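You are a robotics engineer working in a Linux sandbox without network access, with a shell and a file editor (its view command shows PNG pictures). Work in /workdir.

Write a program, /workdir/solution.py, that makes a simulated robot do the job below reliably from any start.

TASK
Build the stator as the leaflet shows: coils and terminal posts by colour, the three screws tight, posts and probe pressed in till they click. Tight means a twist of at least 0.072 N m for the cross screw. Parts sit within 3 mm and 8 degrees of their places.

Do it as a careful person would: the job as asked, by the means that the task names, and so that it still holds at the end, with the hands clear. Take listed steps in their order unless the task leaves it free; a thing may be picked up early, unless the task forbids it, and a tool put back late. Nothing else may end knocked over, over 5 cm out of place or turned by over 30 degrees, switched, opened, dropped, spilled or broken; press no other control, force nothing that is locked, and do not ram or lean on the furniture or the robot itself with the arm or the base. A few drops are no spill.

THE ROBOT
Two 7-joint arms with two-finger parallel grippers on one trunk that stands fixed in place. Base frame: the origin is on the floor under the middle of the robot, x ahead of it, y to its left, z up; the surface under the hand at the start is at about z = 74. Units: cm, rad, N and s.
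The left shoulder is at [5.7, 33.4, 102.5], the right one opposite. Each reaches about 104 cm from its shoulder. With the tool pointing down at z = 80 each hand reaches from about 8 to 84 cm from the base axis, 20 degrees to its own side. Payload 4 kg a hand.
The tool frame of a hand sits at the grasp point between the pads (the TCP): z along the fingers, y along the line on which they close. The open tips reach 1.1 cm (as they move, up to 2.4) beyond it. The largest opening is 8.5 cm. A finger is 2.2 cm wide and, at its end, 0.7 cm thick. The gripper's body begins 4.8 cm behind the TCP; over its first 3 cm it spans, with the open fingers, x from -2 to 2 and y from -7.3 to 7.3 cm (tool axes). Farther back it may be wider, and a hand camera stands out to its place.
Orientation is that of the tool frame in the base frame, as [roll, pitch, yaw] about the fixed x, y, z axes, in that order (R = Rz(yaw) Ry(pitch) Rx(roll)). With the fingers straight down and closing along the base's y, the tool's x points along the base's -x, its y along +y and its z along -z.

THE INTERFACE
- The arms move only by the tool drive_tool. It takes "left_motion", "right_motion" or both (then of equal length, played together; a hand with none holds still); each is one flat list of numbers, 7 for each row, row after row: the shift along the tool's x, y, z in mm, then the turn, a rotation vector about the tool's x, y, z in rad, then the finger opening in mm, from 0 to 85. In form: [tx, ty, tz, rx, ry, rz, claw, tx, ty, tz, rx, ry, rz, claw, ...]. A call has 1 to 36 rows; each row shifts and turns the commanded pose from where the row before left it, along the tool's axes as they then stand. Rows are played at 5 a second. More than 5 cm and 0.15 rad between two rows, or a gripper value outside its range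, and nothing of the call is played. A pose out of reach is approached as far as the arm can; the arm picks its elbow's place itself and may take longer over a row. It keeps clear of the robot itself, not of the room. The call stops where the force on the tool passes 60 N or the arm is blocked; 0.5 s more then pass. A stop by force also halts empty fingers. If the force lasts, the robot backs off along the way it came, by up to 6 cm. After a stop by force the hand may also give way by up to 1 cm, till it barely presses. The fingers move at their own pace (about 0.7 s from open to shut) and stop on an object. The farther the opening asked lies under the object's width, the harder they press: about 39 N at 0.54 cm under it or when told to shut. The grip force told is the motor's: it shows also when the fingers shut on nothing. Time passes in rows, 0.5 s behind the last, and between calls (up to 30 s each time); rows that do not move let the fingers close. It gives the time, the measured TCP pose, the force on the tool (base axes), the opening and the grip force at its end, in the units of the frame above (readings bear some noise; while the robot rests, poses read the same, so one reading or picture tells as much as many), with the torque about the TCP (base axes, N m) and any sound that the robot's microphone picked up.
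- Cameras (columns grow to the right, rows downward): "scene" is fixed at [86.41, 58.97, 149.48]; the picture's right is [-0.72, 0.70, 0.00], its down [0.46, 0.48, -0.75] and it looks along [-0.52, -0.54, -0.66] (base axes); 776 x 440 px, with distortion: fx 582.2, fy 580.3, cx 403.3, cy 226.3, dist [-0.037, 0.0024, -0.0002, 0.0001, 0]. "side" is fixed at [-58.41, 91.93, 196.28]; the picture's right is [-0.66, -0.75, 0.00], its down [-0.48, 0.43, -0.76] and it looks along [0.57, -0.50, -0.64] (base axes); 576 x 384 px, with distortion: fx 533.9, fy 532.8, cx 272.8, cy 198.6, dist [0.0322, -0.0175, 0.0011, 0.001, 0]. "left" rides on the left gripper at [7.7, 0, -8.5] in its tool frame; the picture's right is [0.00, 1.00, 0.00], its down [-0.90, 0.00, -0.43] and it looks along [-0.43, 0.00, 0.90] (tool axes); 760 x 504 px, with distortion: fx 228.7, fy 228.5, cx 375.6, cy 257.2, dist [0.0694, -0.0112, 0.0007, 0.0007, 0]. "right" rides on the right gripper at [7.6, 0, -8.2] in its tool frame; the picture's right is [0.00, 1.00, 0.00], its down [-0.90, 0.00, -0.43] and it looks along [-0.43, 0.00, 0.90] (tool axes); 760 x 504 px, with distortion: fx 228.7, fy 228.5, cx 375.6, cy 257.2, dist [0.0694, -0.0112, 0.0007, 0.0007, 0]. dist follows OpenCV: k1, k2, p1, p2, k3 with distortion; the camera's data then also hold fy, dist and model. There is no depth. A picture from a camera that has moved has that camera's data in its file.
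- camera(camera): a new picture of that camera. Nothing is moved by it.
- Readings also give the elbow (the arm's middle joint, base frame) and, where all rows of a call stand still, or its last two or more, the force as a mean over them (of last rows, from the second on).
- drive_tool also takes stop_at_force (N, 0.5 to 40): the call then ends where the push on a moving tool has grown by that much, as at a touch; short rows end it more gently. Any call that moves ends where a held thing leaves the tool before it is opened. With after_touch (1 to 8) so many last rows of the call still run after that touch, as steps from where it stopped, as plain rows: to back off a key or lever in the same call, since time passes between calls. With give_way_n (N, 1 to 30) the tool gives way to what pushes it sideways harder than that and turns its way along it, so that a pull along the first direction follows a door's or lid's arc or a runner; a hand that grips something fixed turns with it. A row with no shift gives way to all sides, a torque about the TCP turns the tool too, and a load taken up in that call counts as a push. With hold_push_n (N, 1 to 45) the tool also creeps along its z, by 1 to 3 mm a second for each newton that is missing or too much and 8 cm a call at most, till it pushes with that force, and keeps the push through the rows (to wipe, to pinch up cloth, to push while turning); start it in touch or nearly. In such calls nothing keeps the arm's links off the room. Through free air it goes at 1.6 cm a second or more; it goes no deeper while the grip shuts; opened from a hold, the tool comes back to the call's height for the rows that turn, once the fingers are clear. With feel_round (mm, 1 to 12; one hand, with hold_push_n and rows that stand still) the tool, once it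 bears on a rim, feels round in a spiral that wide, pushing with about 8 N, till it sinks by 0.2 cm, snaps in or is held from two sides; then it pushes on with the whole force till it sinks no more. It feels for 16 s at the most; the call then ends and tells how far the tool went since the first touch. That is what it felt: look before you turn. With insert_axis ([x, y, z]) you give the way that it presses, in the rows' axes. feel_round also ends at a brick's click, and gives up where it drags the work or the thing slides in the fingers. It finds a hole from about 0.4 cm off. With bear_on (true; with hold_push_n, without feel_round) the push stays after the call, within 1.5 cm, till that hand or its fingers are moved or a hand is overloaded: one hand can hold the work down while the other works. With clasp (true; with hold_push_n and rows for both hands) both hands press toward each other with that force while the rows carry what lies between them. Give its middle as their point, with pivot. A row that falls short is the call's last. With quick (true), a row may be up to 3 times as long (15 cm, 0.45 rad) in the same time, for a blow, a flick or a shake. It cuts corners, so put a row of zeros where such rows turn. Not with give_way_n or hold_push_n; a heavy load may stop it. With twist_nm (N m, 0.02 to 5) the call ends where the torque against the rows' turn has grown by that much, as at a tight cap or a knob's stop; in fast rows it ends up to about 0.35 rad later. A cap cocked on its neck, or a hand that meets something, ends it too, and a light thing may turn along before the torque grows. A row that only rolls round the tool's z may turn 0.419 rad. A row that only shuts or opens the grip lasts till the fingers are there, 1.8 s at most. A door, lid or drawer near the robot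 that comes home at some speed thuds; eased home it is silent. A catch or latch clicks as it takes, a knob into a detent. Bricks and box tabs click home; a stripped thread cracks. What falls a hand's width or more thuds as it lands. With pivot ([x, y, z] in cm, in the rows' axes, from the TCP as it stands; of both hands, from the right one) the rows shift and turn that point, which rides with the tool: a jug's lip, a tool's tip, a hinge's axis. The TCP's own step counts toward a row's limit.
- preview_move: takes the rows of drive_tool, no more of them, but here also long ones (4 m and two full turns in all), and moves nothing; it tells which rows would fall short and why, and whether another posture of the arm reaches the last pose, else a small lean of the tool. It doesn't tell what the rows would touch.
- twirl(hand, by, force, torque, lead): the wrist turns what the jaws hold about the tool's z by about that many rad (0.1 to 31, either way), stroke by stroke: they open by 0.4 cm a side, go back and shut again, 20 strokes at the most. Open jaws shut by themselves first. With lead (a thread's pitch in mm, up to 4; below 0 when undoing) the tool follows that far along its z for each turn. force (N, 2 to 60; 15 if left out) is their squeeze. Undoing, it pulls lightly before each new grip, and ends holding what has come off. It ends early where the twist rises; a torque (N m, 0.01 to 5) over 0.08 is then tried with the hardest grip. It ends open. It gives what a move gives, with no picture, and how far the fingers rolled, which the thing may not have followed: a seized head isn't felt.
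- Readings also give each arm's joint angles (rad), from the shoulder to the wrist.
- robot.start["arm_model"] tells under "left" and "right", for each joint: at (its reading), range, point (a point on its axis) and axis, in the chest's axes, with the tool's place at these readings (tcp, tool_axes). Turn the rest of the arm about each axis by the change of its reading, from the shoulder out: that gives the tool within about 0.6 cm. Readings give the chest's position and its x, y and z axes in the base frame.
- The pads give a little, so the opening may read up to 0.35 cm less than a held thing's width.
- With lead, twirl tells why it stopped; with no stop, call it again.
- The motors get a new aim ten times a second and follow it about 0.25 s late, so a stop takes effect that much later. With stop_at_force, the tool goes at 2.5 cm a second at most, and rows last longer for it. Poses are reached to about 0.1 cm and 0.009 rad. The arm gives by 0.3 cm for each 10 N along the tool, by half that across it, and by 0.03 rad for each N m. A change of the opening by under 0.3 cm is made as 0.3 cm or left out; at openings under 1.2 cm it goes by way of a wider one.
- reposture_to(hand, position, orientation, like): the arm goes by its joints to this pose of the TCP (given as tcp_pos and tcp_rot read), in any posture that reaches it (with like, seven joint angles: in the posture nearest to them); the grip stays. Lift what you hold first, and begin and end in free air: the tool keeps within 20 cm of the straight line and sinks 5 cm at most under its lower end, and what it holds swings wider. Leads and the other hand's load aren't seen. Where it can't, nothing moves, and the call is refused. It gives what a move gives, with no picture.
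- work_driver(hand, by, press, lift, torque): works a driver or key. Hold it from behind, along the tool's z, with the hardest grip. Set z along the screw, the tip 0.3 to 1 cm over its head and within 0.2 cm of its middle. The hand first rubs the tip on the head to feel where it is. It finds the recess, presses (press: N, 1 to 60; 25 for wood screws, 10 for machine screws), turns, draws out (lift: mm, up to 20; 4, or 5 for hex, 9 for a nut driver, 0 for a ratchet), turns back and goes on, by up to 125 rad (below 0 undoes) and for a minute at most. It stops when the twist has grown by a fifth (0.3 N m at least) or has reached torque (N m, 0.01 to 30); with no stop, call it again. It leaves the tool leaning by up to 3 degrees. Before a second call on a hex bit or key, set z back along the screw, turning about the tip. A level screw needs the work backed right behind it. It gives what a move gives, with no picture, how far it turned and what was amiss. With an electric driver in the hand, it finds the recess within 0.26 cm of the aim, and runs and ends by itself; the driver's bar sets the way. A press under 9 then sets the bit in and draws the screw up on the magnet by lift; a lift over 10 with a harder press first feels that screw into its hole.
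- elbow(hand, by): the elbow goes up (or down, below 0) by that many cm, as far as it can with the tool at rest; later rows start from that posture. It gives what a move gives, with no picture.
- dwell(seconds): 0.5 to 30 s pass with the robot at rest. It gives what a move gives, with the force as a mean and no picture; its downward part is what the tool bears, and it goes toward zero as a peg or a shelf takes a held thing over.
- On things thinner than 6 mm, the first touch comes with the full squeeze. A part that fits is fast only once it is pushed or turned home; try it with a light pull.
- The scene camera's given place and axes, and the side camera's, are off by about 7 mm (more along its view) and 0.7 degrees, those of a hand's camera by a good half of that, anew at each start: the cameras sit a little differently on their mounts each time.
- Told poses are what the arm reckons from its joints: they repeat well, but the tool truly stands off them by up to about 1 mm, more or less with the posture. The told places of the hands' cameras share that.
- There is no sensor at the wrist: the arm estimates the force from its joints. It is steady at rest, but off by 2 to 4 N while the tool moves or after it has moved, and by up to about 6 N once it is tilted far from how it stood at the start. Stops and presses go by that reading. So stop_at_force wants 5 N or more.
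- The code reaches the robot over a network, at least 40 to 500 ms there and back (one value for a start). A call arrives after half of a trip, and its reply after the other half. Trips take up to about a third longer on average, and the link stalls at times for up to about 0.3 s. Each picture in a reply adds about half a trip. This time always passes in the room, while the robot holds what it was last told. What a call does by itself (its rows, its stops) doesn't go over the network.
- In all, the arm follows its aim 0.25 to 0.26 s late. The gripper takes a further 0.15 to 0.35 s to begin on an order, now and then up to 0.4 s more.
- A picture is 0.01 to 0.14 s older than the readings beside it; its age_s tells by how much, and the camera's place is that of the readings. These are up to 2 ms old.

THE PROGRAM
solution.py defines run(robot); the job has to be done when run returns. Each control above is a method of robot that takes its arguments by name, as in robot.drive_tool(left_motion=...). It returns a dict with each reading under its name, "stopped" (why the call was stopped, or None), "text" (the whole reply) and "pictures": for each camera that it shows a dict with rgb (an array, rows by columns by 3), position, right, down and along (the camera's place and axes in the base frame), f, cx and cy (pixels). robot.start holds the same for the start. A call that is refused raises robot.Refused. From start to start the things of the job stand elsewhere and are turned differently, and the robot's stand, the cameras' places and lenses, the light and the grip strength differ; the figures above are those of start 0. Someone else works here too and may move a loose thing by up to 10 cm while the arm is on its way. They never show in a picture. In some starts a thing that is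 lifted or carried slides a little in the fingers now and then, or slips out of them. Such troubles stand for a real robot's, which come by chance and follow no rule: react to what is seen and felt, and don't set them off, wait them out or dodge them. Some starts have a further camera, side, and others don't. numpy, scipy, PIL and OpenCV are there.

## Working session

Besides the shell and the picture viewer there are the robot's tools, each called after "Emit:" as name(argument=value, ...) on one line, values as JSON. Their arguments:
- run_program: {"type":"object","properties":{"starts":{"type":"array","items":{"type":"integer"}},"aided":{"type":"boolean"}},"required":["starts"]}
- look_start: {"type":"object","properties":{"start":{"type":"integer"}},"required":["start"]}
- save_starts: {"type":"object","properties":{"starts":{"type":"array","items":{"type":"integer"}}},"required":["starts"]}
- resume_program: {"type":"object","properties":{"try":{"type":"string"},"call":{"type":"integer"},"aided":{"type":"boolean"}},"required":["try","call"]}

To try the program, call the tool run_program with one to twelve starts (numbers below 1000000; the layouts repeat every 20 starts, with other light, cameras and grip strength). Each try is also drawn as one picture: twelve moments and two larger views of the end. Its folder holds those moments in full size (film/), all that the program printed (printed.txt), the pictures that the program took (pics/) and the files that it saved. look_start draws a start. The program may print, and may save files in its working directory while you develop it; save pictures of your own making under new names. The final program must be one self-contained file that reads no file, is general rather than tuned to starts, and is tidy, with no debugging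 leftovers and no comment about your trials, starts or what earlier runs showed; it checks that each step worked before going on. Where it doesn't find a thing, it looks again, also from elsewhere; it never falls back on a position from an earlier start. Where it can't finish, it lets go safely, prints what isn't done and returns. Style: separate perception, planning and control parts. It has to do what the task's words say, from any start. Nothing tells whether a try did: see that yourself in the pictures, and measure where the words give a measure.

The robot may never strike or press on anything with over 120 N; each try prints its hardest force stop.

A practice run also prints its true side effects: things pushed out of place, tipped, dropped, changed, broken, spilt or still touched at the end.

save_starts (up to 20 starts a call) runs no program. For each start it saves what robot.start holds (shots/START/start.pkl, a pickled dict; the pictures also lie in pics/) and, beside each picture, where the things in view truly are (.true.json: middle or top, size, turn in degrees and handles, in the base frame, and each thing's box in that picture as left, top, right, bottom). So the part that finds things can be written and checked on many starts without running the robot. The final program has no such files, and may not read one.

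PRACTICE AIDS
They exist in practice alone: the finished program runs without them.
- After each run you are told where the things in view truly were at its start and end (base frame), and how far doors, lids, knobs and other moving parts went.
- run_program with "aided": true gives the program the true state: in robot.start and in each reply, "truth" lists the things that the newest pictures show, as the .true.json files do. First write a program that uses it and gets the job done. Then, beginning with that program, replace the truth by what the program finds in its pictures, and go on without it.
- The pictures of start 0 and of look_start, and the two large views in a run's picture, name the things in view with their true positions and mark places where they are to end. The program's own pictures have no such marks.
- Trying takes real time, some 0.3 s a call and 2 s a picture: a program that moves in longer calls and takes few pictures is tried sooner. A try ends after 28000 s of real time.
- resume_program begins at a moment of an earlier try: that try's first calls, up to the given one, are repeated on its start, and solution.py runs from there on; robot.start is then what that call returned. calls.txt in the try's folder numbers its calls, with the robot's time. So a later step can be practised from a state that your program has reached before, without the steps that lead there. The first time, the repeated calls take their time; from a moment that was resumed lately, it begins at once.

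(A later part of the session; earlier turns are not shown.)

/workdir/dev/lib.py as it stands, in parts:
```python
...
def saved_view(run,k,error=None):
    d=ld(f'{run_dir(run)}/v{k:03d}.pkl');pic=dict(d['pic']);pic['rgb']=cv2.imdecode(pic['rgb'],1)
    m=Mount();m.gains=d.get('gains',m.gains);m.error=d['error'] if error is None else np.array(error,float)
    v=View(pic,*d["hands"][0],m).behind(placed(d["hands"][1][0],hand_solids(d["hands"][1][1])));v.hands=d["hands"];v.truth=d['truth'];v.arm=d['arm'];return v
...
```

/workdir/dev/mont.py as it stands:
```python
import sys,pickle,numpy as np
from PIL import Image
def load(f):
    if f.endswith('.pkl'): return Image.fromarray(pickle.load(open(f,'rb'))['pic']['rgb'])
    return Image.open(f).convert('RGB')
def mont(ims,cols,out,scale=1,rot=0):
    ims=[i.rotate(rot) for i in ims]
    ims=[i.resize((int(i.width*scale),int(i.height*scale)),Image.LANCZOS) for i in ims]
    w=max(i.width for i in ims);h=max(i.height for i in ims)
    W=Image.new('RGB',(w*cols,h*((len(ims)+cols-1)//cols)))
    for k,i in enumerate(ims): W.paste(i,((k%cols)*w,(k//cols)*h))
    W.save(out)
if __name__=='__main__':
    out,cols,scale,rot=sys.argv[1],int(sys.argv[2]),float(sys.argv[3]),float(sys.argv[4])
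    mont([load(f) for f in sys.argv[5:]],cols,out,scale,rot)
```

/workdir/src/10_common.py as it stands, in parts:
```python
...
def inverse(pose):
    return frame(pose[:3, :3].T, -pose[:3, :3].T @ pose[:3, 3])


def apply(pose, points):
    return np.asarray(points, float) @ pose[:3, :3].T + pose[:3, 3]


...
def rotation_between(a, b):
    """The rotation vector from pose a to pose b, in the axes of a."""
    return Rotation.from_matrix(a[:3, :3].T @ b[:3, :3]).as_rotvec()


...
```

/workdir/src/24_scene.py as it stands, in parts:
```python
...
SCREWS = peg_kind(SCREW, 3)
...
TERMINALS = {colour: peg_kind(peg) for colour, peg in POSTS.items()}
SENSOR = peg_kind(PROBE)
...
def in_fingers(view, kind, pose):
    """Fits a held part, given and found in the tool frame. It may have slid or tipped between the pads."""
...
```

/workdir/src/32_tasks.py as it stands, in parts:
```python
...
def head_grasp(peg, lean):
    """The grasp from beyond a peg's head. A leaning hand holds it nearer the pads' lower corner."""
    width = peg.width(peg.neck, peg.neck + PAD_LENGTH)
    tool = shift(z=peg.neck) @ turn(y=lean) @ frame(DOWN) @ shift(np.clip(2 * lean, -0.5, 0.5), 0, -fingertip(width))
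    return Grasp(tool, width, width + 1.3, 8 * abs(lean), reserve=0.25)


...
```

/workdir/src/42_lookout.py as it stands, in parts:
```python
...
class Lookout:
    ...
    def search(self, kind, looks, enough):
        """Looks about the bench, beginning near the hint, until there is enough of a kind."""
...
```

```bash
cd /workdir/dev; cat lib.py | head -60; cat > t70.py <<'EOF'
from lib import *
import re
K={'cross screw':SCREWS,'temperature probe':SENSOR,**{c+' terminal post':k for c,k in TERMINALS.items()}}
for d in sorted(glob.glob('/workdir/runs/043_start*')):
    for l in open(d+'/log.txt'):
        m=re.search(r'v(\d+)\]    truth (cross screw|\w+ terminal post|temperature probe) \[(.*?)\] tilt (\d+)',l)
        if not m or sys.argv[1] not in m[2]: continue
        v=saved_view(d,int(m[1])); kind=K[m[2]]
        if v.gap>2: continue
        t=min((t for t in v.truth if t['name']==m[2]),key=lambda t:np.linalg.norm(t['centre']-v.tool[:3,3]))
        true=apply(inverse(v.tool),t['centre']); nom=inverse(head_grasp(kind.peg,0).tool)
        f=in_fingers(v,kind,nom); got=apply(f.pose,kind.middle); n=apply(nom,kind.middle)
        print(d[-2:],m[1],'true-nom',true-n,'tilt',m[4],'fit-nom',got-n,'tilt',round(np.degrees(rotation_between(nom,f.pose)[1]),1),'share',round(f.share,2))
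EOF
python t70.py probe; python t70.py screw | head -50
```

```text
import glob,pickle,json,sys,time
sys.path.insert(0,'/workdir/dev')
for _f in sorted(glob.glob('/workdir/src/*.py')): exec(compile(open(_f).read(),_f,'exec'),globals())
from PIL import Image
from mont import mont
np.set_printoptions(precision=3,suppress=True,linewidth=170)
def ld(f): return pickle.load(open(f,'rb'))
def start_view(s,n):
    st=ld(f'/workdir/shots/{s}/start.pkl')
    tool=frame(Rotation.from_euler('xyz',st[n+'_tcp_rot']).as_matrix(),st[n+'_tcp_pos'])
    return View(st['pictures'][n],tool,st[n+'_finger_gap'],Mount())
def start_truth(s):
    seen={}
    for f in sorted(glob.glob(f'/workdir/shots/{s}/pics/*.true.json')):
        for t in json.load(open(f))['things']: seen[(t['name'],tuple(t['centre']))]=t
    return list(seen.values())
def old_view(f,mount):
    d=ld(f); return View(d['pic'],frame(d['R'],d['p']),d['gap'],mount)
def overlay(view,points,size=500,pad=10,window=None,colours=None,r=1.2):
    """points: list of arrays of world points"""
    uvs=[view.project(p) for p in points]
    if window is None:
        al=np.concatenate(uvs); lo=al.min(0)-pad;hi=al.max(0)+pad
    else: lo,hi=np.array(window[:2],float),np.array(window[2:],float)
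    s=size/max(hi-lo); wh=np.ceil((hi-lo)*s).astype(int) if window is not None else (size,size)
    if window is None: lo=(lo+hi)/2-size/s/2
    im=cv2.warpAffine(np.clip(view.image,0,255).astype(np.uint8),np.array([[s,0,-lo[0]*s],[0,s,-lo[1]*s]]),tuple(map(int,wh)),flags=cv2.INTER_CUBIC)
    cols=colours or [(255,0,255),(0,255,255),(255,128,0),(0,0,0),(255,255,255),(255,0,0),(0,0,255)]
    for k,uv in enumerate(uvs):
        for p in (uv-lo)*s:
            if np.abs(p).max()<5000: cv2.circle(im,(int(p[0]*16),int(p[1]*16)),int(r*16),cols[k%len(cols)],-1,cv2.LINE_AA,4)
    return Image.fromarray(im)
def outline_points(view,outline,pose):
    e=outline(apply(inverse(pose),view.eye));p=apply(pose,e.points);return p[view.sees(p)]
def pattern_points(pattern,pose): return [apply(pose,p) for _,p in pattern.marks]
def run_dir(n): return sorted(glob.glob(f'/workdir/runs/{n:03d}_*'))[0] if isinstance(n,int) else n
def saved_view(run,k,error=None):
    d=ld(f'{run_dir(run)}/v{k:03d}.pkl');pic=dict(d['pic']);pic['rgb']=cv2.imdecode(pic['rgb'],1)
    m=Mount();m.gains=d.get('gains',m.gains);m.error=d['error'] if error is None else np.array(error,float)
    v=View(pic,*d["hands"][0],m).behind(placed(d["hands"][1][0],hand_solids(d["hands"][1][1])));v.hands=d["hands"];v.truth=d['truth'];v.arm=d['arm'];return v
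def crop(v,window=(230,120,530,380),size=450): return overlay(v,[],size,window=window)
SURVEYS={int(d.split('start')[1]):d for d in glob.glob('/workdir/runs/02[01]_start*')}
SURVEYS.update({7:'/workdir/runs/023_start7',14:'/workdir/runs/023_start14'})
def survey(s,calibrated=True):
    vs=[saved_view(SURVEYS[s],k) for k in range(1,9)]
    for g in (vs[:4],vs[4:]):
        m=Mount()
        for v in g: v.mount=m
        if calibrated:
            calibrate_colours(g);calibrate_by_pads(g[::2])
    return vs
def all_truth(vs):
    return list({(t['name'],tuple(t['centre'])):t for v in vs for t in v.truth}.values())
def scatter(groups,title,size=330,lim=(0,1,0,1)):
    im=np.full((size,size,3),255,np.uint8)
    for t in np.linspace(0,1,11):
        cv2.line(im,(int(t*(size-1)),0),(int(t*(size-1)),size),(225,225,225));cv2.line(im,(0,int(t*(size-1))),(size,int(t*(size-1))),(225,225,225))
    for pts,c in groups:
        for x,y in pts: cv2.circle(im,(int((x-lim[0])/(lim[1]-lim[0])*(size-1)),int((1-(y-lim[2])/(lim[3]-lim[2]))*(size-1))),2,c,-1)
    cv2.putText(im,title,(5,15),0,.5,(0,0,0));cv2.rectangle(im,(0,0),(size-1,size-1),(0,0,0));return Image.fromarray(im)
33 65 true-nom [-0.075 -0.01   0.006] tilt 1 fit-nom [-0.025 -0.005 -0.004] tilt -0.7 share 0.58
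42 69 true-nom [-0.125  0.041  0.188] tilt 1 fit-nom [-0.199  0.087  0.01 ] tilt -1.8 share 0.8
42 70 true-nom [-0.229  0.024 -0.334] tilt 5 fit-nom [-0.566 -0.018 -0.163] tilt -4.9 share 0.71
44 85 true-nom [-0.136  0.048  0.13 ] tilt 1 fit-nom [-0.34  -0.025  0.139] tilt -19.6 share 0.81
45 92 true-nom [-0.066  0.146  0.022] tilt 1 fit-nom [-0.04  -0.019 -0.001] tilt -0.3 share 0.68
46 111 true-nom [-0.188  0.011 -0.074] tilt 1 fit-nom [-0.243  0.042  0.058] tilt -1.5 share 0.8
47 69 true-nom [ 0.092  0.076 -0.025] tilt 1 fit-nom [-0.065  0.098 -0.014] tilt -0.2 share 0.7
48 65 true-nom [ 0.063 -0.013  0.083] tilt 1 fit-nom [-0.079  0.074 -0.005] tilt -0.7 share 0.57
49 65 true-nom [ 0.074 -0.043  0.032] tilt 1 fit-nom [ 0.025 -0.047 -0.003] tilt 0.3 share 0.66
50 60 true-nom [-0.098  0.051  0.005] tilt 1 fit-nom [-0.112 -0.02  -0.004] tilt -0.3 share 0.69
51 88 true-nom [-0.    -0.013 -0.053] tilt 1 fit-nom [-0.059  0.101 -0.007] tilt -0.2 share 0.71
52 65 true-nom [0.012 0.155 0.098] tilt 3 fit-nom [-0.037  0.065  0.003] tilt -1.0 share 0.54
33 37 true-nom [-0.007 -0.03  -0.078] tilt 2 fit-nom [-0.015  0.111  0.012] tilt -0.7 share 0.72
33 40 true-nom [-0.092 -0.078  0.212] tilt 0 fit-nom [0.085 0.009 0.015] tilt -0.0 share 0.56
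33 45 true-nom [ 0.053  0.009 -0.036] tilt 1 fit-nom [0.112 0.032 0.018] tilt -0.2 share 0.62
42 39 true-nom [ 0.022 -0.005  0.043] tilt 2 fit-nom [-0.051  0.043  0.306] tilt -8.5 share 0.92
42 41 true-nom [-0.08  -0.091  0.043] tilt 0 fit-nom [-0.007  0.034  0.002] tilt -0.3 share 0.84
42 46 true-nom [0.062 0.109 0.202] tilt 0 fit-nom [-0.034  0.071 -0.006] tilt -0.2 share 0.82
42 47 true-nom [0.032 0.028 0.122] tilt 2 fit-nom [-0.111  0.052 -0.013] tilt -0.2 share 0.77
44 37 true-nom [-0.174  0.072  0.068] tilt 0 fit-nom [-0.163  0.001  0.213] tilt -6.7 share 0.86
44 39 true-nom [-0.166 -0.081 -0.074] tilt 2 fit-nom [-0.17  -0.049 -0.015] tilt -0.5 share 0.81
44 41 true-nom [-0.05  -0.061  0.051] tilt 1 fit-nom [-0.027  0.034 -0.002] tilt -0.2 share 0.59
45 47 true-nom [ 0.034  0.092 -0.123] tilt 1 fit-nom [ 0.123 -0.031  0.235] tilt -17.4 share 0.8
45 53 true-nom [-0.011 -0.016  0.173] tilt 3 fit-nom [-0.037 -0.01   0.143] tilt -3.6 share 0.84
45 64 true-nom [0.026 0.066 0.034] tilt 0 fit-nom [-0.074 -0.087  0.692] tilt -14.5 share 0.76
46 37 true-nom [-0.138  0.042  0.05 ] tilt 2 fit-nom [-0.148  0.009  0.717] tilt -18.6 share 0.77
46 40 true-nom [-0.133 -0.048  0.011] tilt 1 fit-nom [-0.111  0.05  -0.004] tilt -0.4 share 0.63
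46 42 true-nom [ 0.032 -0.103  0.022] tilt 0 fit-nom [0.    0.002 0.009] tilt -0.3 share 0.79
47 38 true-nom [ 0.011  0.005 -0.376] tilt 0 fit-nom [-0.241  0.023 -0.151] tilt -7.3 share 0.7
47 40 true-nom [-0.038  0.037 -0.041] tilt 1 fit-nom [0.128 0.09  0.013] tilt 0.4 share 0.55
47 47 true-nom [ 0.096 -0.032 -0.095] tilt 1 fit-nom [-0.037  0.04  -0.003] tilt -0.4 share 0.87
48 38 true-nom [ 0.063 -0.011 -0.054] tilt 0 fit-nom [-0.112  0.066 -0.005] tilt -0.5 share 0.78
48 40 true-nom [ 0.139  0.12  -0.008] tilt 1 fit-nom [-0.006  0.065  0.006] tilt -0.4 share 0.73
48 42 true-nom [ 0.099  0.05  -0.136] tilt 1 fit-nom [0.014 0.029 0.105] tilt -3.5 share 0.87
49 37 true-nom [0.04  0.011 0.02 ] tilt 0 fit-nom [-0.104  0.05   0.34 ] tilt -2.5 share 0.89
49 40 true-nom [-0.009 -0.082 -0.505] tilt 1 fit-nom [-0.211 -0.007 -0.02 ] tilt -0.6 share 0.77
49 44 true-nom [-0.147 -0.073  0.118] tilt 6 fit-nom [-0.066 -0.039 -0.001] tilt -0.4 share 0.65
49 47 true-nom [0.084 0.046 0.001] tilt 2 fit-nom [-0.014 -0.047  0.132] tilt -5.4 share 0.77
50 37 true-nom [-0.015  0.071  0.06 ] tilt 0 fit-nom [-0.008 -0.006  0.006] tilt -0.5 share 0.62
50 39 true-nom [-0.139  0.026  0.066] tilt 0 fit-nom [-0.064  0.001 -0.004] tilt -0.4 share 0.44
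50 41 true-nom [-0.08  -0.203  0.104] tilt 9 fit-nom [-0.083 -0.061 -0.01 ] tilt -0.0 share 0.46
51 42 true-nom [-0.038 -0.044 -0.205] tilt 1 fit-nom [-0.263  0.058  0.189] tilt -1.8 share 0.95
51 45 true-nom [-0.044 -0.023  0.021] tilt 1 fit-nom [-0.179  0.013  0.72 ] tilt -16.6 share 0.83
51 49 true-nom [ 0.079 -0.081 -0.011] tilt 1 fit-nom [-0.096  0.049  1.097] tilt -10.5 share 0.84
52 37 true-nom [ 0.089  0.062 -0.085] tilt 0 fit-nom [-0.08   0.052 -0.003] tilt -0.2 share 0.66
52 39 true-nom [-0.002  0.043 -0.341] tilt 2 fit-nom [0.144 0.118 0.173] tilt -5.7 share 0.69
52 41 true-nom [-0.011  0.081 -0.021] tilt 0 fit-nom [-0.183 -0.007  0.175] tilt -4.9 share 0.77
58 41 true-nom [-0.059 -0.08  -0.014] tilt 1 fit-nom [ 0.083 -0.092  0.006] tilt 0.3 share 0.7
58 48 true-nom [-0.013  0.014  0.074] tilt 1 fit-nom [0.002 0.001 0.002] tilt -0.1 share 0.7
58 50 true-nom [-0.012 -0.028  0.013] tilt 1 fit-nom [-0.023 -0.031  0.002] tilt -5.8 share 0.79
```

```bash
cd /workdir/dev; cat t50.py | head -40; cat fake.py | head -40; ls ../runs/043_start50/cp*
```

```text
from lib import *
import lib
KINDS={k.name:k for k in [LEAFLET,*BIG_TO_SMALL]}
def scene_from(d):
    f=sorted(glob.glob(d+'/cp_*.pkl'),key=lambda f:int(f.split('cp_')[1][:-4]))
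    sc=Scene(); sc.surveyed=True
    if f:
        st=ld(f[0]); sc.things=[Thing(**{**t,'kind':KINDS[t['kind']]}) for t in st['things']]; sc.bench=st['bench']
        sc.bare=np.unpackbits(st['bare'])[:sc.bare.size].reshape(sc.bare.shape).astype(bool)
    else:
        vs=[saved_view(d,k) for k in range(1,9)]
        for k,v in enumerate(vs): w=saved_view(d,14 if k<4 else 11); v.mount=saved_view(d,next(j for j in range(15,33) if saved_view(d,j).arm==v.arm)).mount
        sc.surveyed=False; sc.find_leaflet(vs); sc.take_in(vs,BIG_TO_SMALL); sc.surveyed=True
    return sc
def run(d,ks):
    sc=scene_from(d); n=0
    for k in ks:
        try: v=saved_view(d,k)
        except: break
        if not v.truth: continue
        out=[]; n+=1
        for t in sc.sight(v,SCREWS):
            if t.pose[2,2]>-.8: continue
            c=t.middle; al=min(v.truth,key=lambda t:distance(t['centre'],c)); dd=distance(al['centre'],c)
            tag=(al['name'][-7:]+('UP' if al['name']=='cross screw' and abs(al['centre'][2]-75)<.15 else '')) if dd<3 else 'none'
            out.append(f"{tag} {t.score/.7:.2f} d{dd:.1f} r{t.range:.0f} @{c[0]:.0f},{c[1]:.0f}")
        if out: print(d[-10:],k,' | '.join(out))
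    print(n,'views')
if __name__=='__main__':
    for s in (4,3,10): run(f'/workdir/runs/039_start{s}',range(15,33))
    for s in (20,24): run(f'/workdir/runs/038_start{s}',range(15,70))
from lib import *
SC=ld('/workdir/tmp/scenes.pkl'); KINDS={k.name:k for k in [LEAFLET,*BIG_TO_SMALL]}
class FakeRobot:
    class Refused(Exception): pass
    def __init__(s,n): s.start=ld(f'/workdir/shots/{n}/start.pkl')
def scene_of(n,scene=None):
    sc=scene or Scene(); d=SC[n]; sc.things=[Thing(KINDS[a],b,c) for a,b,c in d['things']]; sc.bare=d['bare']; return sc
../runs/043_start50/cp_125.pkl
../runs/043_start50/cp_170.pkl
../runs/043_start50/cp_187.pkl
../runs/043_start50/cp_222.pkl
../runs/043_start50/cp_258.pkl
../runs/043_start50/cp_298.pkl
../runs/043_start50/cp_341.pkl
../runs/043_start50/cp_360.pkl
../runs/043_start50/cp_384.pkl
../runs/043_start50/cp_402.pkl
../runs/043_start50/cp_438.pkl
../runs/043_start50/cp_46.pkl
../runs/043_start50/cp_474.pkl
../runs/043_start50/cp_517.pkl
../runs/043_start50/cp_555.pkl
../runs/043_start50/cp_87.pkl
```

```bash
cd /workdir; ls; wc -l src/*.py
```

```text
dev
log.txt
pics
runs
shots
solution.py
src
start0
tmp
   262 src/10_common.py
   364 src/20_views.py
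   302 src/22_shapes.py
   471 src/24_scene.py
   266 src/30_planning.py
   271 src/32_tasks.py
   247 src/40_control.py
   143 src/42_lookout.py
   259 src/44_handler.py
   352 src/50_job.py
  2937 total
```

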